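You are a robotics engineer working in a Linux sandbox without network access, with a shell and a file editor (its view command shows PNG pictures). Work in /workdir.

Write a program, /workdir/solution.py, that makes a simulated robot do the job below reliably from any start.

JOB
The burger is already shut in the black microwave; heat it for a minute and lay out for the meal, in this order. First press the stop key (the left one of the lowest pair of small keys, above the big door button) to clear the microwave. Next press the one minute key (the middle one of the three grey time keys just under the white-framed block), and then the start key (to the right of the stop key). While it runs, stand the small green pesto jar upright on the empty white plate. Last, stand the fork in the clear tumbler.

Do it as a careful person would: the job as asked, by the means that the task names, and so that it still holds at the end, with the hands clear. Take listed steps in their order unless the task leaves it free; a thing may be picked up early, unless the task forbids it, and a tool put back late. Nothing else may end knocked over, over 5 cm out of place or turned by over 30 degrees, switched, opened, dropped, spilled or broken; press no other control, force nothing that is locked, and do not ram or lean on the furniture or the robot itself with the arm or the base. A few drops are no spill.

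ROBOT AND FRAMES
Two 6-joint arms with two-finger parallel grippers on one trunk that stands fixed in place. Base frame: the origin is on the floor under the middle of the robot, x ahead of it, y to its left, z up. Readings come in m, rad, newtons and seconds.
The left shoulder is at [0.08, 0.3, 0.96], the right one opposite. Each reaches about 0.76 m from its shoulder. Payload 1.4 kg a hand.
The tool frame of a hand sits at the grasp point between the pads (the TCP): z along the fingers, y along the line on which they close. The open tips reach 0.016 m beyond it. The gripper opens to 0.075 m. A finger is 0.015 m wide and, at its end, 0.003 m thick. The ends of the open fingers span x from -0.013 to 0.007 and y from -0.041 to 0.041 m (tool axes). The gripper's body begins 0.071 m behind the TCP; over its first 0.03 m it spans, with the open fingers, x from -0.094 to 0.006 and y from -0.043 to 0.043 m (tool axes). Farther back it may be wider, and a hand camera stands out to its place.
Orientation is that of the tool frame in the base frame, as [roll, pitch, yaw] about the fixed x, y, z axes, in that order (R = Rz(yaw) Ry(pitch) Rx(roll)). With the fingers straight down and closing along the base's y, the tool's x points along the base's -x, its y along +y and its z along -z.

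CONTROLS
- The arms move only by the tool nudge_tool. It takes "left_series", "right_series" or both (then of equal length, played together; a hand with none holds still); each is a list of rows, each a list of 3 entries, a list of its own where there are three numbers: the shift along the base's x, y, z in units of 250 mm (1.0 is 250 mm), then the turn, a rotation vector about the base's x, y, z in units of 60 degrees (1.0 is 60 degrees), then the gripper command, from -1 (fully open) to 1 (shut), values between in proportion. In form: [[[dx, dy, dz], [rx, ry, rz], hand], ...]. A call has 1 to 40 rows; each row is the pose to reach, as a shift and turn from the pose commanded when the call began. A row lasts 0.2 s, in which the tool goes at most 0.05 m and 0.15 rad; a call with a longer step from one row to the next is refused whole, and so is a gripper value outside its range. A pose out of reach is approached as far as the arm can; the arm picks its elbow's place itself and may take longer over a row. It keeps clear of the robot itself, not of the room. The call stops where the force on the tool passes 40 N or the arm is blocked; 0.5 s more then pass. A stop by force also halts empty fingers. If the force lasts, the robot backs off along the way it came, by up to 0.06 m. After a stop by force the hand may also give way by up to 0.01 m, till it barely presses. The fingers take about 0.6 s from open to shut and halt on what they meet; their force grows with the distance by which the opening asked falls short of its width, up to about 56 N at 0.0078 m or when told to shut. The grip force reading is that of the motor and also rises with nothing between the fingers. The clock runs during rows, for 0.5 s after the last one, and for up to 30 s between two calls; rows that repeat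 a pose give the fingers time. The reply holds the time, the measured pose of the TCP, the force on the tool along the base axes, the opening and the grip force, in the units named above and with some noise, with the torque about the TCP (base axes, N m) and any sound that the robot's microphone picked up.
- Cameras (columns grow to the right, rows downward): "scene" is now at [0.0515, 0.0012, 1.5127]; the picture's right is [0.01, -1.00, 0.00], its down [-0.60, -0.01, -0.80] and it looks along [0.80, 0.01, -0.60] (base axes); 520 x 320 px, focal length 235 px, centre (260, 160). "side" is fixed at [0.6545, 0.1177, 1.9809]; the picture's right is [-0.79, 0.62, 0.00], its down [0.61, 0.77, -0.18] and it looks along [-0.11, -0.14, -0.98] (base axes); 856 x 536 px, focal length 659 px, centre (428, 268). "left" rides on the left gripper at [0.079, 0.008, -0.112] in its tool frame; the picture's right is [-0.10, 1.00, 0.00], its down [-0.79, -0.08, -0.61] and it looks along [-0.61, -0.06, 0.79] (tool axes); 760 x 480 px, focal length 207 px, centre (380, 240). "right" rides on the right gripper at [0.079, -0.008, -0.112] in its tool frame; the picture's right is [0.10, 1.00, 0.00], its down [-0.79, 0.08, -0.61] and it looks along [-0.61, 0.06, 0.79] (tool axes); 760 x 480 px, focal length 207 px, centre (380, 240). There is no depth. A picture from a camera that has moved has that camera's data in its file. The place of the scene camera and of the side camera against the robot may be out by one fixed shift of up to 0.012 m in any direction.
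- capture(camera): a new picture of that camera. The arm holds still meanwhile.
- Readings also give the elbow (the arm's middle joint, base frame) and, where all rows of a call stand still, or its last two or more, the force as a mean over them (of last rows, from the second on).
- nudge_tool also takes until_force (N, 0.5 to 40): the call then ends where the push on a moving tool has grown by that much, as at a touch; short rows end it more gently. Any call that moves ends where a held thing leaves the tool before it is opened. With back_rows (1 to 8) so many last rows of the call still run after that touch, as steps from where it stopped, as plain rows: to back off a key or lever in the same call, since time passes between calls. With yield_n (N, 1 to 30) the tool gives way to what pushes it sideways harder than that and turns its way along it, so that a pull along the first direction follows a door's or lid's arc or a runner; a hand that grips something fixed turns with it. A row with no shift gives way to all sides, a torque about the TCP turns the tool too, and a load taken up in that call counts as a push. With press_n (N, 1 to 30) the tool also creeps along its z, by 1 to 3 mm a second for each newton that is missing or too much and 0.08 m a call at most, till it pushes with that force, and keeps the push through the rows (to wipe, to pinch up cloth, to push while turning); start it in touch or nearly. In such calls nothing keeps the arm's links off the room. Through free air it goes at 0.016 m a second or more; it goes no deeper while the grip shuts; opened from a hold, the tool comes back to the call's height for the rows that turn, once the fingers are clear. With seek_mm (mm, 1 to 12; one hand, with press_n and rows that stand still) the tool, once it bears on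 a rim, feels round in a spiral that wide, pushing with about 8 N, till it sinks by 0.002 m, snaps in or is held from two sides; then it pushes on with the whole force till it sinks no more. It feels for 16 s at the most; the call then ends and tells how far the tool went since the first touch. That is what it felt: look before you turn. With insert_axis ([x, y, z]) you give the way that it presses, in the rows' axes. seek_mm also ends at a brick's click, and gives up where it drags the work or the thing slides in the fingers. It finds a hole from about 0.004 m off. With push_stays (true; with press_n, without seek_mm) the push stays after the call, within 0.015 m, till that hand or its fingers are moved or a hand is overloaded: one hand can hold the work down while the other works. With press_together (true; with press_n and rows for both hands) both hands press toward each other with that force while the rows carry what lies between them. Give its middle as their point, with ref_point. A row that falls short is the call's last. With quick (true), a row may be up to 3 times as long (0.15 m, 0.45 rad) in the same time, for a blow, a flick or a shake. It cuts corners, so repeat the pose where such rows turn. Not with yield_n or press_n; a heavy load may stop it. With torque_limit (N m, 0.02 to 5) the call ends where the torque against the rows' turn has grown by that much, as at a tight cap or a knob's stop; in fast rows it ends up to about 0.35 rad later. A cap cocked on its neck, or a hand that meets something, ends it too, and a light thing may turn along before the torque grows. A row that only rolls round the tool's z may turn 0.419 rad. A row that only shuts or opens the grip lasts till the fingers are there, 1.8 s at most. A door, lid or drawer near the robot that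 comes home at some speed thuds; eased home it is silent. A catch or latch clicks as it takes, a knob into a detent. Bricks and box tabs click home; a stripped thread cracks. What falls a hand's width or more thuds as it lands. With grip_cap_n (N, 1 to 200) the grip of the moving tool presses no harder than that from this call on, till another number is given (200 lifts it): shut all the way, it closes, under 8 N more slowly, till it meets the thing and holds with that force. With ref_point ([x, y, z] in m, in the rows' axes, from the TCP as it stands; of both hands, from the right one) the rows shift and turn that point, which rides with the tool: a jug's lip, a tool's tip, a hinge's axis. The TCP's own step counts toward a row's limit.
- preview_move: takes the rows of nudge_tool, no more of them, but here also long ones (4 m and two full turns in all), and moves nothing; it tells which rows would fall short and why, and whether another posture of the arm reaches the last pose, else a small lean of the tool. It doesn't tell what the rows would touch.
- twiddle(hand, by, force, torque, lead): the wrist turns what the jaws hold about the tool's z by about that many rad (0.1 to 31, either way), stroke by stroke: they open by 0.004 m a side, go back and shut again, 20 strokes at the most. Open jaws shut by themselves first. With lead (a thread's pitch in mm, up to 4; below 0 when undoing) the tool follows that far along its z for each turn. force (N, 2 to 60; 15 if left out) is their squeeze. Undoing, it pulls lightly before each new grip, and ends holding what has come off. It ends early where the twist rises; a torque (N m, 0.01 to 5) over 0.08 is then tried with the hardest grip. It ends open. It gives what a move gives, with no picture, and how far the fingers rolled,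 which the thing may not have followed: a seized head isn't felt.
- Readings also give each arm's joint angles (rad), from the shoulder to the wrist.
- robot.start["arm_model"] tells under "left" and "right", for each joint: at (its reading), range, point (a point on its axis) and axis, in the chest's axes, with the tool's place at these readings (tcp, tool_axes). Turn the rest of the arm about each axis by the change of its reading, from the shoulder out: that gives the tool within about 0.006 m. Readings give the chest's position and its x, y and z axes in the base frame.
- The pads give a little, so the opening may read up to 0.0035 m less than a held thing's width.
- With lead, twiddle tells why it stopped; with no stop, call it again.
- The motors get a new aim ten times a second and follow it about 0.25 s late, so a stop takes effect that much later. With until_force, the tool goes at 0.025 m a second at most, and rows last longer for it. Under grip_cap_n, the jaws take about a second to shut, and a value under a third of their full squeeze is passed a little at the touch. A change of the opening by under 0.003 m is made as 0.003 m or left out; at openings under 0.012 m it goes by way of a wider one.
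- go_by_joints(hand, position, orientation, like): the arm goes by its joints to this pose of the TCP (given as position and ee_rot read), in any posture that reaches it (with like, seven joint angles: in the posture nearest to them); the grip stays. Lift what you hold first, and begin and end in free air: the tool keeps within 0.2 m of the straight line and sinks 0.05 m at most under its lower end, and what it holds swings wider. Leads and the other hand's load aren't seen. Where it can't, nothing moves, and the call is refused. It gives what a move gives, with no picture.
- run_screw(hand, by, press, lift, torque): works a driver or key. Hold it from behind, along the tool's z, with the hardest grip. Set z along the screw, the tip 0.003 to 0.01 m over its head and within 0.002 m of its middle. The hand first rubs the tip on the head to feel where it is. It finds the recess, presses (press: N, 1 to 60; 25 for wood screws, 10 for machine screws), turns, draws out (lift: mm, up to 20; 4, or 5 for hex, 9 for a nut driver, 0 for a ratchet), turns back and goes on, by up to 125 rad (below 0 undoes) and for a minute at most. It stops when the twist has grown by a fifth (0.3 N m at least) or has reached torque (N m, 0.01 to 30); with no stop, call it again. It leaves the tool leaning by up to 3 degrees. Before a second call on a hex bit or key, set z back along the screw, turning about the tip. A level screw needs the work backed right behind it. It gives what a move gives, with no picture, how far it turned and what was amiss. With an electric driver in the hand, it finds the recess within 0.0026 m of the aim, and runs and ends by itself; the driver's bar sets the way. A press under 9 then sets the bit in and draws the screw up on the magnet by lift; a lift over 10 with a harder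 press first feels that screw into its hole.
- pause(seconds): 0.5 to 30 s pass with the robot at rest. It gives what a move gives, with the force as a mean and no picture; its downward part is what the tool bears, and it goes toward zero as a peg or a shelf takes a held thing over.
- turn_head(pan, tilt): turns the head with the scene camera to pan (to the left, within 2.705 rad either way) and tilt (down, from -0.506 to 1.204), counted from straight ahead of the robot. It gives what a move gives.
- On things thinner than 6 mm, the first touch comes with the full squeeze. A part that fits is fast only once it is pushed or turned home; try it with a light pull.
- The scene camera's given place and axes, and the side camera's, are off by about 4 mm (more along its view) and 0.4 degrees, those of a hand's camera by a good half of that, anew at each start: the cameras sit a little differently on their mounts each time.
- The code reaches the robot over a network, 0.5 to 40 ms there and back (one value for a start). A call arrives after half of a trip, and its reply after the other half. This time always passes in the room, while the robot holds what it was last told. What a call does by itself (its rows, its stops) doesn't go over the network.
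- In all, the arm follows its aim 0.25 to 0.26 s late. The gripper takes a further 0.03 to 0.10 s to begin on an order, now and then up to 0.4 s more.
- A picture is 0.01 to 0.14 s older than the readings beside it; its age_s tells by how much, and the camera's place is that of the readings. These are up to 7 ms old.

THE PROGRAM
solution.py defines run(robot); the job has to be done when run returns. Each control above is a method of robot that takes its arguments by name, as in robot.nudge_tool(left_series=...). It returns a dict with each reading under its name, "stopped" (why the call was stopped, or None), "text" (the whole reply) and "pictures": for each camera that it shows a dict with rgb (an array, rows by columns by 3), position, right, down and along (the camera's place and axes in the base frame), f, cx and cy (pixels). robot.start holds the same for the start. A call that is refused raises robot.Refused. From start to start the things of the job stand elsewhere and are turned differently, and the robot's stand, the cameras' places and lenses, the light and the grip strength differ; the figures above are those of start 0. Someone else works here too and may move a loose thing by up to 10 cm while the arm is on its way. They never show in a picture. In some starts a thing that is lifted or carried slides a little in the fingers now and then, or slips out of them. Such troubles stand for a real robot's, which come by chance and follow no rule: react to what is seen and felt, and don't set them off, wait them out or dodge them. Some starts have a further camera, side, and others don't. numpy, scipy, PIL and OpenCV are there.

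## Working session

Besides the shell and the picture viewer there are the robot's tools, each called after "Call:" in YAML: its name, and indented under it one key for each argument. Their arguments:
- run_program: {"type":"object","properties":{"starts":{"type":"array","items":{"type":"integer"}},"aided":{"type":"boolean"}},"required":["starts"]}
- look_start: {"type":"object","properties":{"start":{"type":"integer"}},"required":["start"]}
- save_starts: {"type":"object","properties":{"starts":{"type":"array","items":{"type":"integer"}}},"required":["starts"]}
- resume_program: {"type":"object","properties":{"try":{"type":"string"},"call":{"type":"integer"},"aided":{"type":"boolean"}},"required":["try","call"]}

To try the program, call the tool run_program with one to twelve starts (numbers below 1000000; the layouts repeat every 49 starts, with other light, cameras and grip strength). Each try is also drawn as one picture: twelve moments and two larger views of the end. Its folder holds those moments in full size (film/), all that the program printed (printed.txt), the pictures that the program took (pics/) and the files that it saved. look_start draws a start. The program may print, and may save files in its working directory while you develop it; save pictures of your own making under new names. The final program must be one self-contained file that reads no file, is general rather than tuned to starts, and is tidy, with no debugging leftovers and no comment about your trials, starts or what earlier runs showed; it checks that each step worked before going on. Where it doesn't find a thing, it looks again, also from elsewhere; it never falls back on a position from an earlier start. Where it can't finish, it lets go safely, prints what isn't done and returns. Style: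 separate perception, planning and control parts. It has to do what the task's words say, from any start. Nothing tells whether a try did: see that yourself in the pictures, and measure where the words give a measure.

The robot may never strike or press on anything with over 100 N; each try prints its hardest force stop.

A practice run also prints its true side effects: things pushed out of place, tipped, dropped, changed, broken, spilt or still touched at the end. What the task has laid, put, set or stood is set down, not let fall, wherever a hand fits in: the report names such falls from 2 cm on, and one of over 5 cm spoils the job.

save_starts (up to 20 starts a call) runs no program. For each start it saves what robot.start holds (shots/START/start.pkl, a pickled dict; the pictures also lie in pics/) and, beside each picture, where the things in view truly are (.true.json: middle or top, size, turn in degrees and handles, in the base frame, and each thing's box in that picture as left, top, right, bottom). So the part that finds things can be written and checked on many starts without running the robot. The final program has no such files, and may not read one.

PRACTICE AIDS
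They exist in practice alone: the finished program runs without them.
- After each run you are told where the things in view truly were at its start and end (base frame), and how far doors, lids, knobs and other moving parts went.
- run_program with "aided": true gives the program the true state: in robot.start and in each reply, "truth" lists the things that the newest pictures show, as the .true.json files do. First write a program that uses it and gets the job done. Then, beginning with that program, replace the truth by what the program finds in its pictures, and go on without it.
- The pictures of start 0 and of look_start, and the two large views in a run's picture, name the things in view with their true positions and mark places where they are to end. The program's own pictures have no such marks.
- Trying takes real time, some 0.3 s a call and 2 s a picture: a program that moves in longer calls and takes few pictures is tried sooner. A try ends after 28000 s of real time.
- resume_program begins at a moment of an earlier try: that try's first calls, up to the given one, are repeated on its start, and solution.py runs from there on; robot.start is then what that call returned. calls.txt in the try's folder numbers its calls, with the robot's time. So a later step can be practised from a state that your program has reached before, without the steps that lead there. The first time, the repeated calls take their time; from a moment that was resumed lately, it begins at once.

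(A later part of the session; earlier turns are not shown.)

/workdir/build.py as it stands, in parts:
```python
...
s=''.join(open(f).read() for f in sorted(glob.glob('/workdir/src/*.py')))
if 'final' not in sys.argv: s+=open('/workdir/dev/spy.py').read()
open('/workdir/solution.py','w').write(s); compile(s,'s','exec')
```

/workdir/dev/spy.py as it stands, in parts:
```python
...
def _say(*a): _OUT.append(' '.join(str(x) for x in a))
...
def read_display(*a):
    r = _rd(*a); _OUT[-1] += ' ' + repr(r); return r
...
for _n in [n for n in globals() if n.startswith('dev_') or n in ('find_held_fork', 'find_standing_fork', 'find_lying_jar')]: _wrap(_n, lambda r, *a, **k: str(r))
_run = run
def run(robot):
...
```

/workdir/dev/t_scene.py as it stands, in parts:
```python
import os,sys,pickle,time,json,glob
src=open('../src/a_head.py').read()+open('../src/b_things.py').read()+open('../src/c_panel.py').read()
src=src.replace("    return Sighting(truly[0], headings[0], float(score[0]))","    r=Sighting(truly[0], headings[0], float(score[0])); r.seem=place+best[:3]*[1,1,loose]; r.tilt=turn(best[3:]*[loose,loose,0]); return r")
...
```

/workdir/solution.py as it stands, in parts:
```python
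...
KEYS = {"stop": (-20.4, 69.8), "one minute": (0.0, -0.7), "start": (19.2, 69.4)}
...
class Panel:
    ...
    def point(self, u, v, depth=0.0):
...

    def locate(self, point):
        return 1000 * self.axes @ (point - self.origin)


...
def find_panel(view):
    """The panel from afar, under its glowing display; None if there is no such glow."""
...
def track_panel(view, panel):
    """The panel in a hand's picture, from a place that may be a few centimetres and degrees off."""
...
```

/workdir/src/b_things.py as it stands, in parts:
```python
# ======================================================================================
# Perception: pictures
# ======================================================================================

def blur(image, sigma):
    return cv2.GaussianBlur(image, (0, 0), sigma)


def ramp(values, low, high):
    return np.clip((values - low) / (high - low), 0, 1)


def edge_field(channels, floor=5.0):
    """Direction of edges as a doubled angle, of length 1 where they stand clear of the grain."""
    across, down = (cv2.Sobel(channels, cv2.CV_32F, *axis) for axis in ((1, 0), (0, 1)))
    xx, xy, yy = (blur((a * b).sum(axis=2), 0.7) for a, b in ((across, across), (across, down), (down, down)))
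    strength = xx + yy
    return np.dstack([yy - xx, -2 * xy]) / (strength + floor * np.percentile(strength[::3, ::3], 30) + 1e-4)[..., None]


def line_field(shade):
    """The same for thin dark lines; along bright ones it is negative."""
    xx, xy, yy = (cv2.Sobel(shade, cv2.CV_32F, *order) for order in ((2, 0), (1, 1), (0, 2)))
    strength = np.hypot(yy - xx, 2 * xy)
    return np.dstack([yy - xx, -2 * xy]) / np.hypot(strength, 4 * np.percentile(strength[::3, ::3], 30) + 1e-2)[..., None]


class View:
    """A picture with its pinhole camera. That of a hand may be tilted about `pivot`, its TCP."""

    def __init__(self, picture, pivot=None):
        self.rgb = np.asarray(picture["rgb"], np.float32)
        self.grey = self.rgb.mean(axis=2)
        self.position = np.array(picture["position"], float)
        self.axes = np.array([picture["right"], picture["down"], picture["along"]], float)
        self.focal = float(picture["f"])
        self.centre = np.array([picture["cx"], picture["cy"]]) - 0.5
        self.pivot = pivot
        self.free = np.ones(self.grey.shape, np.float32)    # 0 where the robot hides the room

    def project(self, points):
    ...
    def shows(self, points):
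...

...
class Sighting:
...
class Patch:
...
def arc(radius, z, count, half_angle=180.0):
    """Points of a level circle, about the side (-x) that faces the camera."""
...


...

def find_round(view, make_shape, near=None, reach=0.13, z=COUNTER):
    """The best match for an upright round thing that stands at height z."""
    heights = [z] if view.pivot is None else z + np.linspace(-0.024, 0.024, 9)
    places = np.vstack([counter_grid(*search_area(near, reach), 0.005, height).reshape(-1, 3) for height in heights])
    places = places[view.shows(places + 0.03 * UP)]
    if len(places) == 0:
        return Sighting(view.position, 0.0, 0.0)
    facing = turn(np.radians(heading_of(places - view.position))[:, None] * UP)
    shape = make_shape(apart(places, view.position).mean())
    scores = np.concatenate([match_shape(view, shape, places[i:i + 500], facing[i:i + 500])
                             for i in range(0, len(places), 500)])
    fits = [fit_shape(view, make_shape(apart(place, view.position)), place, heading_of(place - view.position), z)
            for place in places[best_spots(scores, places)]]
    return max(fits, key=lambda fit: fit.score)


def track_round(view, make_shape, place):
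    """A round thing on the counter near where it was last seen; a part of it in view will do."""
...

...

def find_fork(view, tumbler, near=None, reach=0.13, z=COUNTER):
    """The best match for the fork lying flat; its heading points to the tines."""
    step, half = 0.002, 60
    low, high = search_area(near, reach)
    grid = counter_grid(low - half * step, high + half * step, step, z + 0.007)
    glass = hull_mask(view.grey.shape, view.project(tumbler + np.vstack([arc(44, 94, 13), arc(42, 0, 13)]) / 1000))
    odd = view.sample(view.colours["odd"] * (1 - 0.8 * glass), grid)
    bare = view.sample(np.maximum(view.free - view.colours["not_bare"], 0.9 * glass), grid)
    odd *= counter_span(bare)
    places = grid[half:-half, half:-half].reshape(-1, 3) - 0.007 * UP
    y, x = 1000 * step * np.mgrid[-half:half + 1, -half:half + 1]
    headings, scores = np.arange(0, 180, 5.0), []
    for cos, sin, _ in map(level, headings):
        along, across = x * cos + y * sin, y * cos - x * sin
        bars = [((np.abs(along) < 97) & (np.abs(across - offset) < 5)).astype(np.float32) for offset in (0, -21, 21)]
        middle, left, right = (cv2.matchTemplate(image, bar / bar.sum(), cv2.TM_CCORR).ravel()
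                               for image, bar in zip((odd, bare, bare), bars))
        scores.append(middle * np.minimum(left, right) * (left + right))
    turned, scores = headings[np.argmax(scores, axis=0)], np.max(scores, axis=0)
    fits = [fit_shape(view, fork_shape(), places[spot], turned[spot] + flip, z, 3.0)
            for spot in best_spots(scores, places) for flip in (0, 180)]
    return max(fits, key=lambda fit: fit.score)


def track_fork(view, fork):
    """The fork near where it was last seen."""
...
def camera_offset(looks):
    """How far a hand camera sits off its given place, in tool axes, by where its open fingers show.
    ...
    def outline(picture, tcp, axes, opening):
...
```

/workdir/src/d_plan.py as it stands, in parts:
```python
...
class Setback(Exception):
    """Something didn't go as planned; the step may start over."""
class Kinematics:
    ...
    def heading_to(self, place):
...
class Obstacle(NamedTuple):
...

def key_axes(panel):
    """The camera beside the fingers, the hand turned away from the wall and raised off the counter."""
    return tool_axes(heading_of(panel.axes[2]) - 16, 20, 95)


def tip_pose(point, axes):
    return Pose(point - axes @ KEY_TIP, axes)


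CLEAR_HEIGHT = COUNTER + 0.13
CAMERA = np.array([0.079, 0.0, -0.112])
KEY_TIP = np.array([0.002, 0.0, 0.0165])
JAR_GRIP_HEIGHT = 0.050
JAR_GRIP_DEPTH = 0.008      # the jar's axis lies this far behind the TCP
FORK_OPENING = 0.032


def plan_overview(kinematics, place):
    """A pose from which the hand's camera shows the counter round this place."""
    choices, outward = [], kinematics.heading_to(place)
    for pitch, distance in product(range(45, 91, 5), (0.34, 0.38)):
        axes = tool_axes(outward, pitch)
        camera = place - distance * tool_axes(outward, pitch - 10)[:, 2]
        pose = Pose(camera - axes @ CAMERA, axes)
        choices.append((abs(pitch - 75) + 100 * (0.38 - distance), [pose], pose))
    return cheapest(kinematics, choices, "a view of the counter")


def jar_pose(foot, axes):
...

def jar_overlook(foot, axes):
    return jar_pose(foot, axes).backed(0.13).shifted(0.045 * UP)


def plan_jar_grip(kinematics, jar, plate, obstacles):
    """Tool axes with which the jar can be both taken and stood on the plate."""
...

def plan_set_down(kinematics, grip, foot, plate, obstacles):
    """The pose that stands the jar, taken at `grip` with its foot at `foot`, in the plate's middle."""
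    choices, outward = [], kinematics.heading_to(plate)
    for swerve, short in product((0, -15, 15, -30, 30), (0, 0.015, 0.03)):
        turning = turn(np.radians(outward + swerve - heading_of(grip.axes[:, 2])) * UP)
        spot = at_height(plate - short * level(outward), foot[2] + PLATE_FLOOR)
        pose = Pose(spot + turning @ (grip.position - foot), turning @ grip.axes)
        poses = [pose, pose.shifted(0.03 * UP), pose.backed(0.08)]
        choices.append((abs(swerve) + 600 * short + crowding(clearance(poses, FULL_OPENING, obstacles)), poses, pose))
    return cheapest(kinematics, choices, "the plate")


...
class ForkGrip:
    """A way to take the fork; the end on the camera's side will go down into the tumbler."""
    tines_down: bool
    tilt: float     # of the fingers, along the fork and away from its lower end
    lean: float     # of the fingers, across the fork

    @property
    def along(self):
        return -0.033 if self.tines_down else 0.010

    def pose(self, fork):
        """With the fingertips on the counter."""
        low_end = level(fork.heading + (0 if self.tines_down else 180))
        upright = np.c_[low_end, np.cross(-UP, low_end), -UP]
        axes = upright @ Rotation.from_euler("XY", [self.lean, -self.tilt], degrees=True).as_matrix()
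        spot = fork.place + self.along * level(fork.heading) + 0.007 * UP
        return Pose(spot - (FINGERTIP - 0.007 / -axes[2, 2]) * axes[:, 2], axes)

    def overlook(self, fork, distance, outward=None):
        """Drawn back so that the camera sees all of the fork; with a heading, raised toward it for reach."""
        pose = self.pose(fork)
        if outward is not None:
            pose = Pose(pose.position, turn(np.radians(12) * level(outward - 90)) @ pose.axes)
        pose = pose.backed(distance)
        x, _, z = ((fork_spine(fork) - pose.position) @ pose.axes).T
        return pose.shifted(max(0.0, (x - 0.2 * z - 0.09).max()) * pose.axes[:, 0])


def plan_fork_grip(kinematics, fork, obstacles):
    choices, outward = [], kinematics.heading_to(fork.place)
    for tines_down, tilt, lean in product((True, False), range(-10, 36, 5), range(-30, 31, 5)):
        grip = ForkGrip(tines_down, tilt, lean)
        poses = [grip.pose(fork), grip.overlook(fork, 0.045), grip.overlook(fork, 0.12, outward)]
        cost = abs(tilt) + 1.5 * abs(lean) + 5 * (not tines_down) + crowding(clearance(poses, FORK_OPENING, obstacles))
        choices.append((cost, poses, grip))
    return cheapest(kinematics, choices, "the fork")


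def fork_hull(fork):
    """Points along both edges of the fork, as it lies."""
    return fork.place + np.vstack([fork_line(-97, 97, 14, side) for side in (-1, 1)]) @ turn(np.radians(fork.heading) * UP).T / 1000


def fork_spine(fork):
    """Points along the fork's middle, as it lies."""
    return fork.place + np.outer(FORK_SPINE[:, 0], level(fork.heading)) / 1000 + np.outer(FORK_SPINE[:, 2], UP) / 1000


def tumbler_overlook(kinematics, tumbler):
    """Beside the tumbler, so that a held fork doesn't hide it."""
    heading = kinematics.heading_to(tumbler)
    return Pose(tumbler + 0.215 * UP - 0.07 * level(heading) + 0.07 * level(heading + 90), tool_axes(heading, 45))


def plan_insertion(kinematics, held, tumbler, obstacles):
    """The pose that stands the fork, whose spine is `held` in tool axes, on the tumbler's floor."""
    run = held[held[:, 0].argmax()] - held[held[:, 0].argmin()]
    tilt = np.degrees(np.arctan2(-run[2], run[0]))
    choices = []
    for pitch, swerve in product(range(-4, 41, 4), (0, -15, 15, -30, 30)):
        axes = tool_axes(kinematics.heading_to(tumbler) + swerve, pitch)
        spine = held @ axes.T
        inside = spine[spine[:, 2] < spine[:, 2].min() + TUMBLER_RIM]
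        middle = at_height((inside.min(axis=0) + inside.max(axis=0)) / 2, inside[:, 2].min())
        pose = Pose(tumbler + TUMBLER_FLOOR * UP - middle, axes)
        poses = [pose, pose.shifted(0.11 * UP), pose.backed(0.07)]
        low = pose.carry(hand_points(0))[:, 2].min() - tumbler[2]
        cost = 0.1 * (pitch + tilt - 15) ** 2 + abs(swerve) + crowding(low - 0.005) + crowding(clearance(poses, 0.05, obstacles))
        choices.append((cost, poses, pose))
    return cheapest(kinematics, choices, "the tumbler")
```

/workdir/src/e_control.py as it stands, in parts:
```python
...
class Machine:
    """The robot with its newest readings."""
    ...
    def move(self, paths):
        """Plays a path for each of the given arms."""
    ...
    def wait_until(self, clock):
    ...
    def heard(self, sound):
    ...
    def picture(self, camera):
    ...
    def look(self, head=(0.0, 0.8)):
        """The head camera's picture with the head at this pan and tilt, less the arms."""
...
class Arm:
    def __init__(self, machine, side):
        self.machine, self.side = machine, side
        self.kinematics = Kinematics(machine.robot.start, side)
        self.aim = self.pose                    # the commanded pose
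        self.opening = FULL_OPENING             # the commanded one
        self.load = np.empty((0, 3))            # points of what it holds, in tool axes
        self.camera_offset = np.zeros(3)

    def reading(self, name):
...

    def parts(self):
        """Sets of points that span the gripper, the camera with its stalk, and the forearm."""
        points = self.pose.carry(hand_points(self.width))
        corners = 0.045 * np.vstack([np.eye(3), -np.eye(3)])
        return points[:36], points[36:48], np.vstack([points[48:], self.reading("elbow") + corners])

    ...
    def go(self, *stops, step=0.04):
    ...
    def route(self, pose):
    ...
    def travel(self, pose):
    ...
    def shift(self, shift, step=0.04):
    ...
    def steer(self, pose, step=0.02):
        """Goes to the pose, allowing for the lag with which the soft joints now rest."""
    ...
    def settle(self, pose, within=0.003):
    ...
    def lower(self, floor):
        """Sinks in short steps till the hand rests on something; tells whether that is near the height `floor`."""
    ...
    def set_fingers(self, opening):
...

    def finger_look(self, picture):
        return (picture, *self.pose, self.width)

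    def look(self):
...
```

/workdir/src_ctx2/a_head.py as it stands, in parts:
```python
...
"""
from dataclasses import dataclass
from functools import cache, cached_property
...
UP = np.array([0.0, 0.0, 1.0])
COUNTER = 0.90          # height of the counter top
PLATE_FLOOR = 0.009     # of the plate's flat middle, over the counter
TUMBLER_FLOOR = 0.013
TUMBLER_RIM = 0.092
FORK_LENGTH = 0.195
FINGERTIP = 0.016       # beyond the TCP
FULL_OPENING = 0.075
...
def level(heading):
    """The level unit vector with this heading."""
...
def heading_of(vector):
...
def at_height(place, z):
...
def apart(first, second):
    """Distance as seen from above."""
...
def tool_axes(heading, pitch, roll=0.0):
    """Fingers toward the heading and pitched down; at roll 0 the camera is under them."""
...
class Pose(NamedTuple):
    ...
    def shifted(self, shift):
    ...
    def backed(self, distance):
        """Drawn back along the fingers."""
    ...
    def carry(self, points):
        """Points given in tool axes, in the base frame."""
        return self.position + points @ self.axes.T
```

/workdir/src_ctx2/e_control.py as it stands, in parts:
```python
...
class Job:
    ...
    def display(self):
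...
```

View /workdir/m1.png

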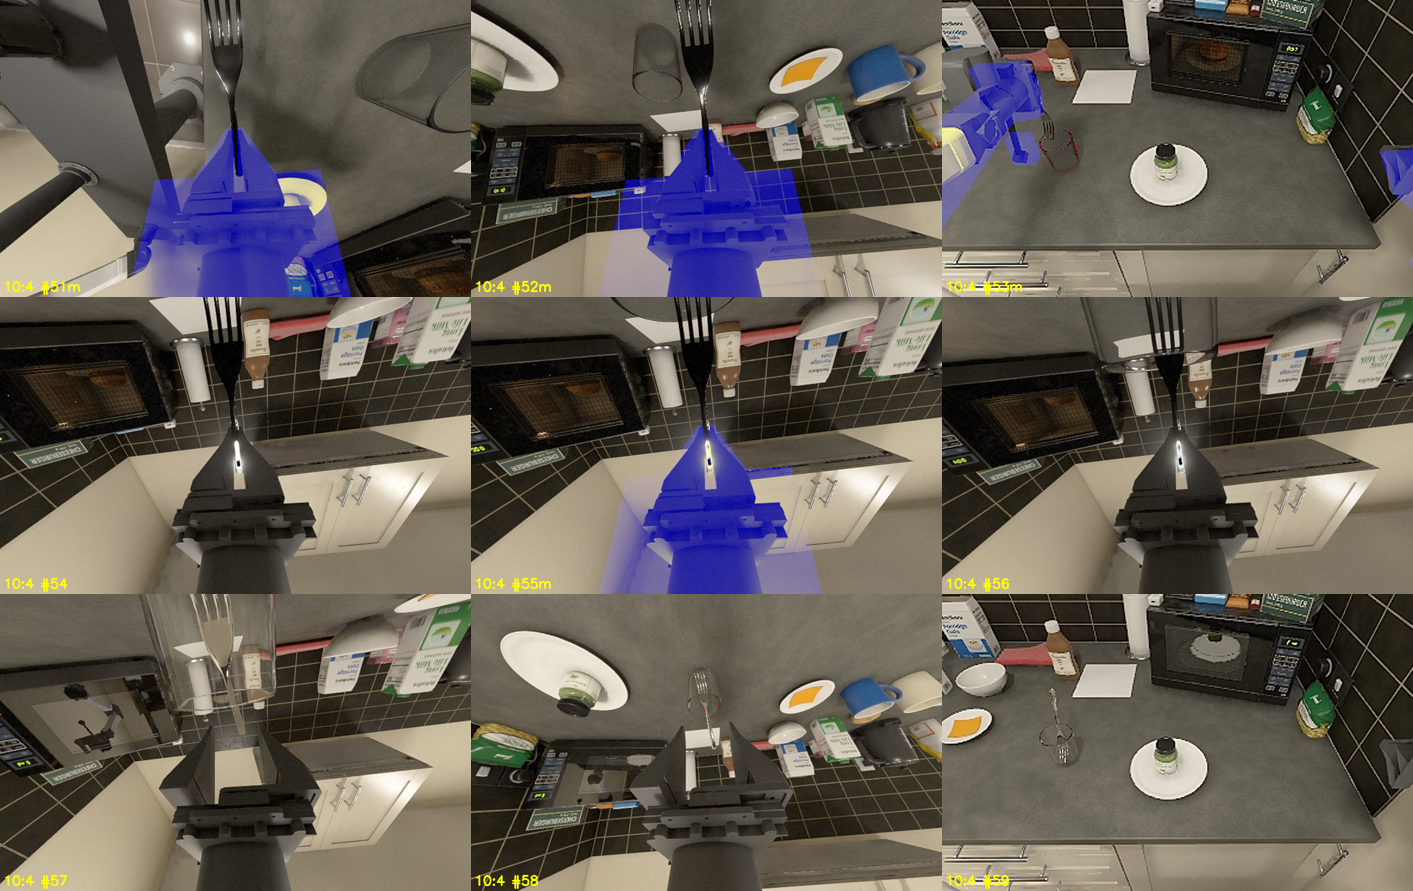

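```bash
cd /workdir && python - <<'E'
p='src/d_plan.py'; s=open(p).read()
a=s.index('def key_axes(panel):'); b=s.index('KEY_TIP = np')
s=s[:a]+s[b:]
s=s.replace('''def plan_overview(''','''def tip_pose(point, axes):
    return Pose(point - axes @ KEY_TIP, axes)


def key_axes(panel, key):
    """The camera beside the fingers, the hand turned from the wall, and for low keys the wrist raised."""
    return tool_axes(heading_of(panel.axes[2]) - 16, np.interp(KEYS[key][1], (0, 70), (7, 20)), 95)


def plan_overview(''',1)
s=s.replace("KEY_TIP = np","CLEAR_HEIGHT = COUNTER + 0.13\nCAMERA = np.array([0.079, 0.0, -0.112])\nKEY_TIP = np") if 'CLEAR_HEIGHT = ' not in s else s
s=s.replace("poses = [grip.pose(fork), grip.overlook(fork, 0.045), grip.overlook(fork, 0.12, outward)]","poses = [grip.pose(fork), grip.pose(fork).backed(0.04), grip.overlook(fork, 0.055), grip.overlook(fork, 0.12, outward)]")
a=s.index('def fork_spine(fork):'); b=s.index('def tumbler_overlook')
s=s[:a]+s[b:]
s=s.replace("fork_spine(fork)","fork_hull(fork)")
s=s.replace('''def jar_overlook(''','''def jar_hull(foot):
    return foot + np.vstack([arc(31, 0, 9), arc(31, 90, 9)]) / 1000


def jar_overlook(''')
s=s.replace('''def plan_set_down(kinematics, grip, foot, plate, obstacles):
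    """The pose that stands the jar, taken at `grip` with its foot at `foot`, in the plate's middle."""''','''def plan_set_down(kinematics, grip, foot, plate, obstacles):
    """The pose that stands the jar, taken at `grip` with its foot at `foot`, in the plate's middle."""''')
s=s.replace("spot = at_height(plate - short * level(outward), foot[2] + PLATE_FLOOR)","spot = at_height(plate - (short + 0.004) * level(outward), COUNTER + PLATE_FLOOR)")
s=s.replace("whose spine is `held`","whose outline is `held`").replace("spine = held @ axes.T","outline = held @ axes.T").replace("inside = spine[spine[:, 2] < spine[:, 2].min() + TUMBLER_RIM]","inside = outline[outline[:, 2] < outline[:, 2].min() + TUMBLER_RIM]")
open(p,'w').write(s)

p='src/a_head.py'; s=open(p).read()
s=s.replace("TUMBLER_FLOOR = 0.013","TUMBLER_FLOOR = 0.008").replace("FORK_LENGTH = 0.195\n","")
s=s.replace('''        return self.position + points @ self.axes.T
''','''        return self.position + points @ self.axes.T

    def local(self, points):
        return (points - self.position) @ self.axes
''')
open(p,'w').write(s)

p='src/e_control.py'; s=open(p).read()
s=s[:s.index('# ======================================================================================\n# Control: the job')]
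s=s.replace('''    def parts(self):''','''    @property
    def holds(self):
        return len(self.load) > 0 and self.width > 0.002

    def parts(self):''')
s=s.replace('''        self.camera_offset = np.zeros(3)
''','''        self.taken_at = None                    # the pose in which it took that
        self.camera_offset = np.zeros(3)
''')
s=s.replace('''    def finger_look(''','''    def grip(self, hull, pose, least, most):
        """Shuts on a thing with this hull, that has a width between least and most."""
        self.set_fingers(0.0)
        if not least < self.width < most:
            raise Setback("the fingers did not close on the thing")
        self.load, self.taken_at = pose.local(hull), pose

    def finger_look(''')
s+='''# ======================================================================================
# Control: the job
# ======================================================================================

PARK = {"left": Pose(np.array([0.16, 0.58, 1.15]), tool_axes(70, 40)),
        "right": Pose(np.array([0.30, -0.33, 1.20]), tool_axes(0, 5))}
HEAD_POSES = [(0.0, 0.8), (-0.35, 0.6), (0.35, 0.85)]
LOOKOUTS = {"left": [(0.45, 0.27), (0.55, 0.15), (0.42, 0.08)], "right": [(0.47, -0.22), (0.52, -0.05)]}
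SHAPES = {"jar": jar_shape, "plate": plate_shape, "tumbler": tumbler_shape}
SIZES = {"jar": (0.03, 0.1), "plate": (0.1, 0.02), "tumbler": (0.04, TUMBLER_RIM)}
ENOUGH = {"jar": (0.42, 0.42), "plate": (0.45, 0.45), "tumbler": (0.29, 0.4), "fork": (0.4, 0.55)}    # scores: head, hand
ATTEMPTS = 5


class Job:
    def __init__(self, robot):
        self.machine = Machine(robot)
        self.left, self.right = self.machine.left, self.machine.right
        self.known = {}         # where each thing was last seen
        self.panel = None
        self.started = None     # when the microwave began to run

    # ---- looking

    def spot(self, view, name, near=None, reach=0.14, z=COUNTER):
        """The thing in this picture, or None."""
        if name == "fork":
            sighting = find_fork(view, self.known["tumbler"], near, reach)
        else:
            sighting = find_round(view, SHAPES[name], near, reach, z)
        if sighting.score < ENOUGH[name][view.pivot is not None]:
            return None
        self.known[name] = at_height(sighting.place, COUNTER)
        return sighting

    def search(self, arm, name, first=()):
        """Looks for the thing with a hand's camera, at these places and then all over its side."""
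        for place in [*first, *(at_height(lookout, COUNTER) for lookout in LOOKOUTS[arm.side])]:
            arm.travel(plan_overview(arm.kinematics, place))
            sighting = self.spot(arm.look(), name, place, 0.16)
            if sighting:
                return sighting
        return None

    def survey(self, name):
        """Finds the thing anew, with the head camera or else with the hands'."""
        if any(self.spot(self.machine.look(head), name) for head in HEAD_POSES):
            return
        for arm in (self.right, self.left) if name in ("jar", "plate") else (self.left, self.right):
            if not arm.holds:
                sighting = self.search(arm, name)
                self.park(arm)
                if sighting:
                    return
        raise Setback(f"the {name} is not to be seen")

    def glance(self, name):
        return self.spot(self.machine.look(), name, self.known[name])

    def obstacles(self, *names):
        return [Obstacle(self.known[name], *SIZES[name]) for name in names]

    # ---- getting ready, and clear

    def park(self, *arms):
        self.machine.move({arm: arm.route(PARK[arm.side]) for arm in arms})

    def get_ready(self):
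        arms, start = (self.left, self.right), self.machine.robot.start
        looks = {arm: [arm.finger_look(start["pictures"][arm.side])] for arm in arms}
        self.park(*arms)
        for arm in arms:
            arm.camera_offset = camera_offset(looks[arm] + [arm.finger_look(self.machine.picture(arm.side))])[0]
        for name in ("plate", "jar", "tumbler"):
            self.survey(name)

    def withdraw(self, arm):
        """Takes an empty hand out from between the things."""
        if np.linalg.norm(arm.pose.position - PARK[arm.side].position) < 0.05:
            return
        with suppress(Setback):
            arm.set_fingers(FULL_OPENING if arm.width > 0.02 else arm.opening)
            if arm.pose.position[2] < CLEAR_HEIGHT + 0.05:
                arm.steer(arm.pose.backed(0.06))
        with suppress(Setback):
            self.park(arm)

    def put_back(self, arm):
        with suppress(Setback):
            arm.travel(arm.taken_at.shifted(0.03 * UP))
            arm.lower(arm.taken_at.position[2])
        arm.set_fingers(min(FULL_OPENING, arm.width + 0.025))

    def attempt(self, step):
        """Runs a step, and after a setback clears the empty hands and starts over."""
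        for tries_left in reversed(range(ATTEMPTS)):
            try:
                return step()
            except Setback as setback:
                print(f"Setback: {setback}.")
                for arm in (self.left, self.right):
                    if arm.holds and not tries_left:
                        self.put_back(arm)
                    if not arm.holds:
                        self.withdraw(arm)
                if not tries_left:
                    raise

    # ---- the microwave

    def see_panel(self):
        """Brings the panel's place up to date and tells what its display shows."""
        for _ in range(3):
            view, before = self.right.look(), self.panel
            panel = track_panel(view, before)
            jump = np.linalg.norm(panel.origin - before.origin)
            if panel.score > 0.5 and jump < 0.12:
                self.panel = panel
                if jump < 0.008:
                    return read_display(view, panel)
            self.machine.wait_until(self.machine.clock + 0.5)
        raise Setback("the microwave's keys are not to be seen")

    def face_panel(self):
        for head in HEAD_POSES:
            self.panel = find_panel(self.machine.look(head))
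            if self.panel and self.panel.score > 0.35:
                break
        else:
            raise Setback("the microwave's panel is not to be seen")
        arm = self.right
        arm.opening = 0.0
        heading = arm.kinematics.heading_to(self.panel.origin)
        arm.travel(tip_pose(self.panel.origin - 0.14 * level(heading) + 0.05 * UP, tool_axes(heading - 20, 20, 95)))
        self.see_panel()

    def press(self, key, shows_effect):
        """Creeps up to the key under the hand camera's eye; backs off at its click or its effect, and tells of the click."""
        arm, target, axes = self.right, np.array(KEYS[key]), key_axes(self.panel, key)
        arm.go(*(tip_pose(self.panel.point(*target, depth), axes) for depth in (-54, -46, -38)))
        pushed = 0.0
        for _ in range(30):
            if shows_effect(self.see_panel()):
                break
            tip = self.panel.locate(arm.pose.carry(KEY_TIP))
            miss, gap = target - (0, 1.2) - tip[:2], -tip[2]
            if gap < 5 and (np.abs(miss) > (7, 5)).any() or pushed > 9:
                break
            ahead = max(1.3, 0.5 * (gap - 0.5))
            pushed += ahead * (gap < 1.5)
            sideways = miss * (0.9 if gap > 8 else 0.5 if gap > 2.5 else 0)
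            arm.shift(np.r_[sideways, ahead] @ self.panel.axes / 1000, step=0.01)
            if self.machine.heard("click"):
                break
        clicked = self.machine.heard("click")
        arm.shift(-0.036 * self.panel.axes[2] + 0.012 * UP, step=0.013)
        return clicked

    def clear_microwave(self):
        if not any(self.press("stop", lambda shown: False) for _ in range(4)):
            raise Setback("the stop key did not click")

    def enter(self, key, shows_effect):
        """Presses a key that adds time, and presses again only while the display stays as it was."""
        before = self.see_panel()
        for _ in range(4):
            self.press(key, shows_effect)
            if shows_effect(self.see_panel()):
                return
            self.machine.wait_until(self.machine.clock + 1.5)
            shown = self.see_panel()
            if shows_effect(shown):
                return
            if shown[0] != before[0] or shown[0] == " " and shown != before:
                break
        raise Setback(f"the {key} key did not work")

    def start_microwave(self):
        self.face_panel()
        self.clear_microwave()
        self.enter("one minute", lambda shown: shown == " 100")
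        self.enter("start", lambda shown: shown.startswith(" 05"))
        self.started = self.machine.clock
        self.right.go(tip_pose(self.panel.point(0, 10, -65), self.right.aim.axes))

    # ---- the jar

    def take_jar(self, arm):
        """Closes in on the jar look by look, and grips it."""
        arm.opening = FULL_OPENING
        for _ in range(3):
            jar = self.known["jar"]
            axes = plan_jar_grip(arm.kinematics, jar, self.known["plate"], self.obstacles("plate", "tumbler"))
            arm.travel(jar_overlook(jar, axes))
            for distance in (0.095, 0.055, 0.0):
                seen = self.spot(arm.look(), "jar", jar, 0.14 if distance > 0.09 else 0.025)
                if not seen or apart(seen.place, jar) > 0.035:
                    break
                jar = seen.place
                arm.steer(jar_pose(jar, axes).backed(distance))
            else:
                arm.settle(jar_pose(jar, axes))
                self.jar_foot = jar
                return arm.grip(jar_hull(jar), arm.pose, 0.054, 0.066)
            if distance < 0.09:
                arm.go(jar_overlook(jar, axes))
            elif not seen:
                break
        raise Setback("the jar is not where it was")

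    def place_jar(self, arm):
        """Carries the jar low over the plate's rim, and sets it down in the middle."""
        grip, foot = arm.taken_at, self.jar_foot
        if arm.pose.position[2] < grip.position[2] + 0.02:
            arm.steer(Pose(at_height(arm.pose.position, grip.position[2] + 0.058), arm.aim.axes), step=0.015)
        arm.settle(Pose(at_height(arm.pose.position, grip.position[2] + 0.038), arm.aim.axes), 0.006)
        for _ in range(3):
            if not self.glance("plate"):
                self.spot(arm.look(), "plate", self.known["plate"])
            pose = plan_set_down(arm.kinematics, grip, foot, self.known["plate"], self.obstacles("tumbler"))
            arm.steer(pose.shifted(0.029 * UP), step=0.025)
            plate = track_round(arm.look(), plate_shape, self.known["plate"])
            if plate.score > 0.6 and apart(plate.place, self.known["plate"]) < 0.04:
                break
        else:
            raise Setback("the plate is not where it was")
        self.known["plate"] = at_height(plate.place, COUNTER)
        pose = plan_set_down(arm.kinematics, grip, foot, plate.place, self.obstacles("tumbler"))
        arm.steer(pose.shifted(0.018 * UP))
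        if not arm.lower(pose.position[2]):
            print("odd height")
        arm.set_fingers(FULL_OPENING)
        arm.go(pose.backed(0.08), pose.backed(0.12).shifted(0.06 * UP))

    def jar_on_plate(self, view):
        jar = self.spot(view, "jar", self.known["plate"], z=COUNTER + PLATE_FLOOR)
        plate = self.spot(view, "plate", self.known["plate"])
        return bool(jar and plate and apart(jar.place, plate.place) < 0.042)

    def stand_jar(self):
        arm = self.right
        if not arm.holds:
            if np.linalg.norm(arm.pose.position - PARK[arm.side].position) < 0.05:
                if self.jar_on_plate(self.machine.look()):
                    return
                self.survey("jar")
            self.take_jar(arm)
        self.place_jar(arm)
        if not self.jar_on_plate(arm.look()):
            raise Setback("the jar is not seen standing on the plate")
        self.park(arm)

    # ---- the fork

    def take_fork(self, arm):
        """Closes in on the fork look by look, and grips it with the fingertips on the counter."""
        arm.opening = FORK_OPENING
        self.spot(self.machine.look(), "fork")
        for _ in range(3):
            fork = self.search(arm, "fork", [self.known["fork"]] if "fork" in self.known else [])
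            if not fork:
                break
            fork.place[2] = COUNTER
            grip = plan_fork_grip(arm.kinematics, fork, self.obstacles("tumbler", "jar", "plate"))
            arm.travel(grip.overlook(fork, 0.12, arm.kinematics.heading_to(fork.place)))
            for distance in (0.055, 0.02, 0.0):
                seen = track_fork(arm.look(), fork)
                if seen.score < 0.55 or apart(seen.place, fork.place) > 0.03:
                    break
                fork = Sighting(at_height(seen.place, COUNTER), seen.heading, seen.score)
                pose = grip.pose(fork)
                arm.steer(grip.overlook(fork, distance) if distance > 0.03 else pose.backed(max(distance, 0.012)))
            else:
                arm.lower(pose.position[2])
                seen = track_fork(arm.look(), fork)
                arm.grip(fork_hull(fork), pose, 0.003, 0.014)
                return arm.go(pose.backed(0.04), step=0.015)
        raise Setback("the fork is not to be seen")

    def place_fork(self, arm):
        """Hangs the fork over the tumbler, makes sure of that, and lowers it to the floor."""
        for _ in range(3):
            expected = self.known["tumbler"]
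            arm.travel(tumbler_overlook(arm.kinematics, expected))
            if not self.spot(arm.look(), "tumbler", expected):
                self.survey("tumbler")
            elif apart(self.known["tumbler"], expected) < 0.04:
                break
        else:
            raise Setback("the tumbler is not where it was")
        tumbler = self.known["tumbler"]
        pose = plan_insertion(arm.kinematics, arm.load, tumbler, self.obstacles("jar", "plate"))
        arm.go(pose.shifted(0.12 * UP), step=0.03)
        arm.settle(pose.shifted(0.105 * UP))
        if self.glance("tumbler") and apart(self.known["tumbler"], tumbler) > 0.035:
            raise Setback("the tumbler has been moved")
        arm.steer(pose.shifted(0.06 * UP))
        arm.steer(pose.shifted(0.025 * UP))
        if not arm.lower(pose.position[2]):
            raise Setback("the fork did not come to rest on the tumbler's floor")
        arm.set_fingers(0.05)
        arm.go(pose.backed(0.09).shifted(0.015 * UP), pose.backed(0.12).shifted(0.08 * UP))

    def stand_fork(self):
        arm = self.left
        if not arm.holds:
            self.survey("tumbler")
            self.take_fork(arm)
        self.place_fork(arm)
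        arm.travel(tumbler_overlook(arm.kinematics, self.known["tumbler"]))
        self.spot(arm.look(), "tumbler", self.known["tumbler"])
        self.park(arm)
        self.glance("tumbler")

    def wait_out_the_minute(self):
        self.machine.wait_until(self.started + 60)


def run(robot):
    job = Job(robot)
    steps = {"finding the things": job.get_ready, "starting the microwave": job.start_microwave,
             "standing the jar on the plate": job.stand_jar, "standing the fork in the tumbler": job.stand_fork,
             "waiting for the microwave": job.wait_out_the_minute}
    for index, step in enumerate(steps.values()):
        try:
            job.attempt(step)
        except (Setback, robot.Refused) as trouble:
            print(f"Not done: {', '.join(list(steps)[index:])} ({trouble}).")
            return
    print("Done.")
'''
open(p,'w').write(s)
p='src/a_head.py'; s=open(p).read()
s=s.replace("from dataclasses","from contextlib import suppress\nfrom dataclasses")
open(p,'w').write(s)
p='src/b_things.py'; s=open(p).read()
s=s.replace("def find_fork(view, tumbler, near=None, reach=0.13, z=COUNTER):","def find_fork(view, tumbler, near, reach):").replace("step, z + 0.007)","step, COUNTER + 0.007)").replace("turned[spot] + flip, z, 3.0)","turned[spot] + flip, COUNTER, 3.0)")
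s=s.replace("def find_round(view, make_shape, near=None, reach=0.13, z=COUNTER):","def find_round(view, make_shape, near, reach, z):")
open(p,'w').write(s)
p='dev/spy.py'; s=open(p).read()
s=s.replace("_run = run","_print = print\ndef print(*a):\n    _say('PRINT', *a); _print(*[str(x)[:110] for x in a])\n_run = run")
open(p,'w').write(s)
E
grep -n "CLEAR_HEIGHT =\|^CAMERA" src/*.py; python build.py && python -c "
import solution" && python -m pyflakes solution.py 2>/dev/null | head
```

```text
src/d_plan.py:117:CLEAR_HEIGHT = COUNTER + 0.13
src/d_plan.py:118:CAMERA = np.array([0.079, 0.0, -0.112])
```

Call:
run_program:
  starts: [18,1,2,15,33,48]
  aided: true

```text
start 18: the program ran to its end; ended at 117 s after 128 calls; force stops 0; side effects: none; picture: runs/011_start18/film.png
truly, at the start (base frame, m): stop key middle [0.804, -0.389, 0.976], slid to -0.0 (shut 0.0, open 0.001); one min key middle [0.798, -0.409, 1.046], slid to -0.0 (shut 0.0, open 0.001); start key middle [0.793, -0.427, 0.977], slid to -0.0 (shut 0.0, open 0.001); green pesto jar middle [0.599, -0.292, 0.943], turned -55.0 degrees; side plate middle [0.452, -0.055, 0.91], turned 4.0 degrees; fork middle [0.465, 0.192, 0.911], turned 112.0 degrees; tumbler middle [0.59, 0.11, 0.946], turned -90.0 degrees; lid middle [0.599, -0.292, 0.983], turned -55.0 degrees; top drawer middle [0.592, 0.367, 0.779], slid to 0.0 (shut 0.0, open 0.475); second drawer middle [0.592, 0.367, 0.635], slid to 0.0 (shut 0.0, open 0.475); right cupboard door middle [0.394, -0.235, 0.51], turned to 0.0 degrees (shut 0.0, open 108.0)
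truly, at the end (base frame, m): stop key middle [0.804, -0.389, 0.976], slid to -0.0 (shut 0.0, open 0.001); one min key middle [0.798, -0.409, 1.046], slid to -0.0 (shut 0.0, open 0.001); start key middle [0.793, -0.427, 0.977], slid to -0.0 (shut 0.0, open 0.001); green pesto jar middle [0.452, -0.055, 0.949], turned -21.0 degrees; side plate middle [0.452, -0.055, 0.91], turned 4.0 degrees; fork middle [0.618, 0.095, 0.991], turned 147.0 degrees; tumbler middle [0.59, 0.11, 0.946], turned -90.0 degrees; lid middle [0.452, -0.055, 0.989], turned -21.0 degrees
truly, parts that move: stop key slides from 0 (shut) to 1 (open) mm: -0 at the start, -0 to 0.3 on the way, -0 at the end; one min key slides from 0 (shut) to 1 (open) mm: -0 at the start, -0 to 0.8 on the way, -0 at the end; start key slides from 0 (shut) to 1 (open) mm: -0 at the start, -0 to 0.5 on the way, -0 at the end; top drawer slides from 0 (shut) to 475 (open) mm: 0 at the start, 0 to 0 on the way, 0 at the end; second drawer slides from 0 (shut) to 475 (open) mm: 0 at the start, 0 to 0 on the way, 0 at the end; right cupboard door turns from 0 (shut) to 108 (open) degrees: 0 at the start, 0 to 0 on the way, 0 at the end; pizza key slides from 0 (shut) to 1 (open) mm: -0 at the start, -0 to -0 on the way, -0 at the end; thaw by weight key slides from 0 (shut) to 1 (open) mm: -0 at the start, -0 to -0 on the way, -0 at the end
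Done.

start 1: the program ran to its end; ended at 208 s after 201 calls; force stops 0; side effects: none; picture: runs/011_start1/film.png
truly, at the start (base frame, m): stop key middle [0.804, -0.289, 0.976], slid to -0.0 (shut 0.0, open 0.001); start key middle [0.793, -0.327, 0.977], slid to -0.0 (shut 0.0, open 0.001); green pesto jar middle [0.505, -0.189, 0.943], turned 100.0 degrees; side plate middle [0.49, -0.005, 0.91], turned -94.0 degrees; fork middle [0.579, 0.196, 0.911], turned -165.0 degrees; tumbler middle [0.497, 0.311, 0.946], turned 93.0 degrees; lid middle [0.505, -0.189, 0.983], turned 100.0 degrees; top drawer middle [0.592, 0.467, 0.779], slid to 0.0 (shut 0.0, open 0.475); second drawer middle [0.592, 0.467, 0.635], slid to 0.0 (shut 0.0, open 0.475); right cupboard door middle [0.394, -0.135, 0.51], turned to 0.0 degrees (shut 0.0, open 108.0); pasta bag middle [0.714, -0.409, 0.962], turned -180.0 degrees
truly, at the end (base frame, m): stop key middle [0.804, -0.289, 0.976], slid to -0.0 (shut 0.0, open 0.001); one min key middle [0.798, -0.309, 1.046], slid to -0.0 (shut 0.0, open 0.001); start key middle [0.793, -0.327, 0.977], slid to -0.0 (shut 0.0, open 0.001); green pesto jar middle [0.478, -0.012, 0.949], turned 121.0 degrees; side plate middle [0.49, -0.005, 0.91], turned -94.0 degrees; fork middle [0.579, 0.196, 0.911], turned -165.0 degrees; tumbler middle [0.497, 0.311, 0.946], turned 93.0 degrees; lid middle [0.478, -0.012, 0.989], turned 121.0 degrees
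truly, parts that move: stop key slides from 0 (shut) to 1 (open) mm: -0 at the start, -0 to 0.6 on the way, -0 at the end; start key slides from 0 (shut) to 1 (open) mm: -0 at the start, -0 to 0.5 on the way, -0 at the end; top drawer slides from 0 (shut) to 475 (open) mm: 0 at the start, 0 to 0 on the way, 0 at the end; second drawer slides from 0 (shut) to 475 (open) mm: 0 at the start, 0 to 0 on the way, 0 at the end; right cupboard door turns from 0 (shut) to 108 (open) degrees: 0 at the start, 0 to 0 on the way, 0 at the end; one min key slides from 0 (shut) to 1 (open) mm: -0 at the start, -0 to 0.8 on the way, -0 at the end; thaw by weight key slides from 0 (shut) to 1 (open) mm: -0 at the start, -0 to -0 on the way, -0 at the end; pizza key slides from 0 (shut) to 1 (open) mm: -0 at the start, -0 to -0 on the way, -0 at the end
Setback: the jar is not where it was.
Setback: the fork is not to be seen.
Setback: the fork is not to be seen.
Setback: the fork is not to be seen.
Setback: the fork is not to be seen.
Setback: the fork is not to be seen.
Not done: standing the fork in the tumbler, waiting for the microwave (the fork is not to be seen).

start 2: the program ran to its end; ended at 272 s after 308 calls; force stops 0; side effects: none; picture: runs/011_start2/film.png
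truly, at the start (base frame, m): stop key middle [0.804, -0.289, 0.976], slid to -0.0 (shut 0.0, open 0.001); one min key middle [0.798, -0.309, 1.046], slid to -0.0 (shut 0.0, open 0.001); start key middle [0.793, -0.327, 0.977], slid to -0.0 (shut 0.0, open 0.001); green pesto jar middle [0.467, -0.176, 0.943], turned 132.0 degrees; side plate middle [0.585, 0.017, 0.91], turned -90.0 degrees; fork middle [0.442, 0.192, 0.911], turned -19.0 degrees; tumbler middle [0.59, 0.21, 0.946], turned -90.0 degrees; lid middle [0.467, -0.176, 0.983], turned 132.0 degrees; top drawer middle [0.592, 0.467, 0.779], slid to 0.0 (shut 0.0, open 0.475); second drawer middle [0.592, 0.467, 0.635], slid to 0.0 (shut 0.0, open 0.475); right cupboard door middle [0.394, -0.135, 0.51], turned to 0.0 degrees (shut 0.0, open 108.0); pasta bag middle [0.714, -0.409, 0.962], turned -180.0 degrees
truly, at the end (base frame, m): stop key middle [0.804, -0.289, 0.976], slid to -0.0 (shut 0.0, open 0.001); one min key middle [0.798, -0.309, 1.046], slid to -0.0 (shut 0.0, open 0.001); start key middle [0.793, -0.327, 0.977], slid to -0.0 (shut 0.0, open 0.001); green pesto jar middle [0.584, 0.018, 0.949], turned 144.0 degrees; side plate middle [0.585, 0.017, 0.91], turned -90.0 degrees; fork middle [0.449, 0.201, 0.911], turned -15.0 degrees; tumbler middle [0.59, 0.21, 0.946], turned -90.0 degrees
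truly, parts that move: stop key slides from 0 (shut) to 1 (open) mm: -0 at the start, -0 to 0.8 on the way, -0 at the end; one min key slides from 0 (shut) to 1 (open) mm: -0 at the start, -0 to 0.8 on the way, -0 at the end; start key slides from 0 (shut) to 1 (open) mm: -0 at the start, -0 to 0.7 on the way, -0 at the end; top drawer slides from 0 (shut) to 475 (open) mm: 0 at the start, 0 to 0 on the way, 0 at the end; second drawer slides from 0 (shut) to 475 (open) mm: 0 at the start, 0 to 0 on the way, 0 at the end; right cupboard door turns from 0 (shut) to 108 (open) degrees: 0 at the start, 0 to 0 on the way, 0 at the end; thaw by weight key slides from 0 (shut) to 1 (open) mm: -0 at the start, -0 to -0 on the way, -0 at the end; pizza key slides from 0 (shut) to 1 (open) mm: -0 at the start, -0 to -0 on the way, -0 at the end
Setback: the start key did not work.
Setback: the one minute key did not work.
Setback: the fork is not to be seen.
Setback: the fork is not to be seen.
Setback: the fork is not to be seen.
Setback: the fingers did not close on the thing.
Setback: the fork is not to be seen.
Not done: standing the fork in the tumbler, waiting for the microwave (the fork is not to be seen).

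start 15: the program ran to its end; ended at 136 s after 150 calls; force stops 0; side effects: none; picture: runs/011_start15/film.png
truly, at the start (base frame, m): stop key middle [0.804, -0.289, 0.976], slid to -0.0 (shut 0.0, open 0.001); one min key middle [0.798, -0.309, 1.046], slid to -0.0 (shut 0.0, open 0.001); start key middle [0.793, -0.327, 0.977], slid to -0.0 (shut 0.0, open 0.001); green pesto jar middle [0.45, -0.123, 0.943], turned -154.0 degrees; side plate middle [0.583, 0.045, 0.91], turned -175.0 degrees; fork middle [0.543, 0.292, 0.911], turned -172.0 degrees; tumbler middle [0.59, 0.21, 0.946], turned -90.0 degrees; lid middle [0.45, -0.123, 0.983], turned -154.0 degrees; top drawer middle [0.592, 0.467, 0.779], slid to 0.0 (shut 0.0, open 0.475); second drawer middle [0.592, 0.467, 0.635], slid to 0.0 (shut 0.0, open 0.475); right cupboard door middle [0.394, -0.135, 0.51], turned to 0.0 degrees (shut 0.0, open 108.0); pasta bag middle [0.714, -0.409, 0.962], turned -180.0 degrees
truly, at the end (base frame, m): stop key middle [0.804, -0.289, 0.976], slid to -0.0 (shut 0.0, open 0.001); one min key middle [0.798, -0.309, 1.046], slid to -0.0 (shut 0.0, open 0.001); start key middle [0.793, -0.327, 0.977], slid to -0.0 (shut 0.0, open 0.001); green pesto jar middle [0.574, 0.049, 0.949], turned -145.0 degrees; side plate middle [0.583, 0.045, 0.91], turned -175.0 degrees; fork middle [0.621, 0.204, 0.99], turned 170.0 degrees; tumbler middle [0.59, 0.21, 0.946], turned -90.0 degrees
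truly, parts that move: stop key slides from 0 (shut) to 1 (open) mm: -0 at the start, -0 to 0.8 on the way, -0 at the end; one min key slides from 0 (shut) to 1 (open) mm: -0 at the start, -0 to 0.8 on the way, -0 at the end; start key slides from 0 (shut) to 1 (open) mm: -0 at the start, -0 to 0.6 on the way, -0 at the end; top drawer slides from 0 (shut) to 475 (open) mm: 0 at the start, 0 to 0 on the way, 0 at the end; second drawer slides from 0 (shut) to 475 (open) mm: 0 at the start, 0 to 0 on the way, 0 at the end; right cupboard door turns from 0 (shut) to 108 (open) degrees: 0 at the start, 0 to 0 on the way, 0 at the end; thaw by weight key slides from 0 (shut) to 1 (open) mm: -0 at the start, -0 to -0 on the way, -0 at the end; pizza key slides from 0 (shut) to 1 (open) mm: -0 at the start, -0 to -0 on the way, -0 at the end
Setback: a move was cut short: out of reach.
Setback: the fingers did not close on the thing.
Done.

start 33: the program ran to its end; ended at 110 s after 122 calls; force stops 0; side effects: none; picture: runs/011_start33/film.png
truly, at the start (base frame, m): stop key middle [0.754, -0.389, 0.976], slid to -0.0 (shut 0.0, open 0.001); one min key middle [0.748, -0.409, 1.046], slid to -0.0 (shut 0.0, open 0.001); start key middle [0.743, -0.427, 0.977], slid to -0.0 (shut 0.0, open 0.001); green pesto jar middle [0.554, -0.357, 0.943], turned -111.0 degrees; side plate middle [0.517, -0.12, 0.91], turned 122.0 degrees; fork middle [0.361, 0.217, 0.911], turned 104.0 degrees; tumbler middle [0.553, 0.182, 0.946], turned 22.0 degrees; lid middle [0.554, -0.357, 0.983], turned -111.0 degrees; top drawer middle [0.542, 0.367, 0.779], slid to 0.0 (shut 0.0, open 0.475); cheese slice middle [0.645, 0.54, 0.909]; cheese saucer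 middle [0.645, 0.54, 0.91], turned -90.0 degrees; microwave wall switch middle [0.666, -0.539, 1.046], turned to 10.0 degrees (shut -10.0, open 10.0); pasta bag middle [0.664, -0.509, 0.962], turned -180.0 degrees
truly, at the end (base frame, m): stop key middle [0.754, -0.389, 0.976], slid to -0.0 (shut 0.0, open 0.001); one min key middle [0.748, -0.409, 1.046], slid to -0.0 (shut 0.0, open 0.001); start key middle [0.743, -0.427, 0.977], slid to -0.0 (shut 0.0, open 0.001); green pesto jar middle [0.516, -0.123, 0.949], turned -83.0 degrees; side plate middle [0.517, -0.12, 0.91], turned 122.0 degrees; fork middle [0.584, 0.177, 0.99], turned 170.0 degrees; tumbler middle [0.553, 0.182, 0.946], turned 22.0 degrees; lid middle [0.516, -0.123, 0.989], turned -83.0 degrees; microwave wall switch middle [0.666, -0.539, 1.046], turned to 10.0 degrees (shut -10.0, open 10.0)
truly, parts that move: stop key slides from 0 (shut) to 1 (open) mm: -0 at the start, -0 to 0.6 on the way, -0 at the end; one min key slides from 0 (shut) to 1 (open) mm: -0 at the start, -0 to 0.3 on the way, -0 at the end; start key slides from 0 (shut) to 1 (open) mm: -0 at the start, -0 to 0.6 on the way, -0 at the end; top drawer slides from 0 (shut) to 475 (open) mm: 0 at the start, 0 to 0 on the way, 0 at the end; microwave wall switch turns from -10 (shut) to 10 (open) degrees: 10 at the start, 10 to 10 on the way, 10 at the end; pizza key slides from 0 (shut) to 1 (open) mm: -0 at the start, -0 to -0 on the way, -0 at the end; baked potato key slides from 0 (shut) to 1 (open) mm: -0 at the start, -0 to -0 on the way, -0 at the end; thaw by weight key slides from 0 (shut) to 1 (open) mm: -0 at the start, -0 to -0 on the way, -0 at the end
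Done.

start 48: the program ran to its end; ended at 158 s after 172 calls; force stops 0; side effects: none; picture: runs/011_start48/film.png
truly, at the start (base frame, m): stop key middle [0.804, -0.289, 0.976], slid to -0.0 (shut 0.0, open 0.001); one min key middle [0.798, -0.309, 1.046], slid to -0.0 (shut 0.0, open 0.001); start key middle [0.793, -0.327, 0.977], slid to -0.0 (shut 0.0, open 0.001); green pesto jar middle [0.522, -0.018, 0.943], turned -82.0 degrees; side plate middle [0.601, 0.141, 0.91], turned 90.0 degrees; fork middle [0.388, 0.246, 0.911], turned 114.0 degrees; tumbler middle [0.592, 0.302, 0.946], turned -86.0 degrees; lid middle [0.522, -0.018, 0.983], turned -82.0 degrees; top drawer middle [0.592, 0.467, 0.779], slid to 0.0 (shut 0.0, open 0.475); right cupboard door middle [0.394, -0.135, 0.51], turned to 0.0 degrees (shut 0.0, open 108.0); pasta bag middle [0.714, -0.409, 0.962], turned -180.0 degrees; second drawer middle [0.592, 0.467, 0.635], slid to 0.0 (shut 0.0, open 0.475)
truly, at the end (base frame, m): stop key middle [0.804, -0.289, 0.976], slid to -0.0 (shut 0.0, open 0.001); one min key middle [0.798, -0.309, 1.046], slid to -0.0 (shut 0.0, open 0.001); start key middle [0.793, -0.327, 0.977], slid to -0.0 (shut 0.0, open 0.001); green pesto jar middle [0.566, 0.115, 0.949], turned -77.0 degrees; side plate middle [0.601, 0.141, 0.91], turned 90.0 degrees; fork middle [0.623, 0.303, 0.99], turned -178.0 degrees; tumbler middle [0.592, 0.302, 0.946], turned -86.0 degrees
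truly, parts that move: stop key slides from 0 (shut) to 1 (open) mm: -0 at the start, -0 to 0.4 on the way, -0 at the end; one min key slides from 0 (shut) to 1 (open) mm: -0 at the start, -0 to 0.8 on the way, -0 at the end; start key slides from 0 (shut) to 1 (open) mm: -0 at the start, -0 to 0.6 on the way, -0 at the end; top drawer slides from 0 (shut) to 475 (open) mm: 0 at the start, 0 to 0 on the way, 0 at the end; right cupboard door turns from 0 (shut) to 108 (open) degrees: 0 at the start, 0 to 0 on the way, 0 at the end; second drawer slides from 0 (shut) to 475 (open) mm: 0 at the start, 0 to 0 on the way, 0 at the end; thaw by weight key slides from 0 (shut) to 1 (open) mm: -0 at the start, -0 to -0 on the way, -0 at the end; pizza key slides from 0 (shut) to 1 (open) mm: -0 at the start, -0 to -0 on the way, -0 at the end
Setback: a move was cut short: out of reach.
Setback: a move was cut short: stopped in row 1 (left hand): the held thing left the tool; the commanded pose 
Done.
```

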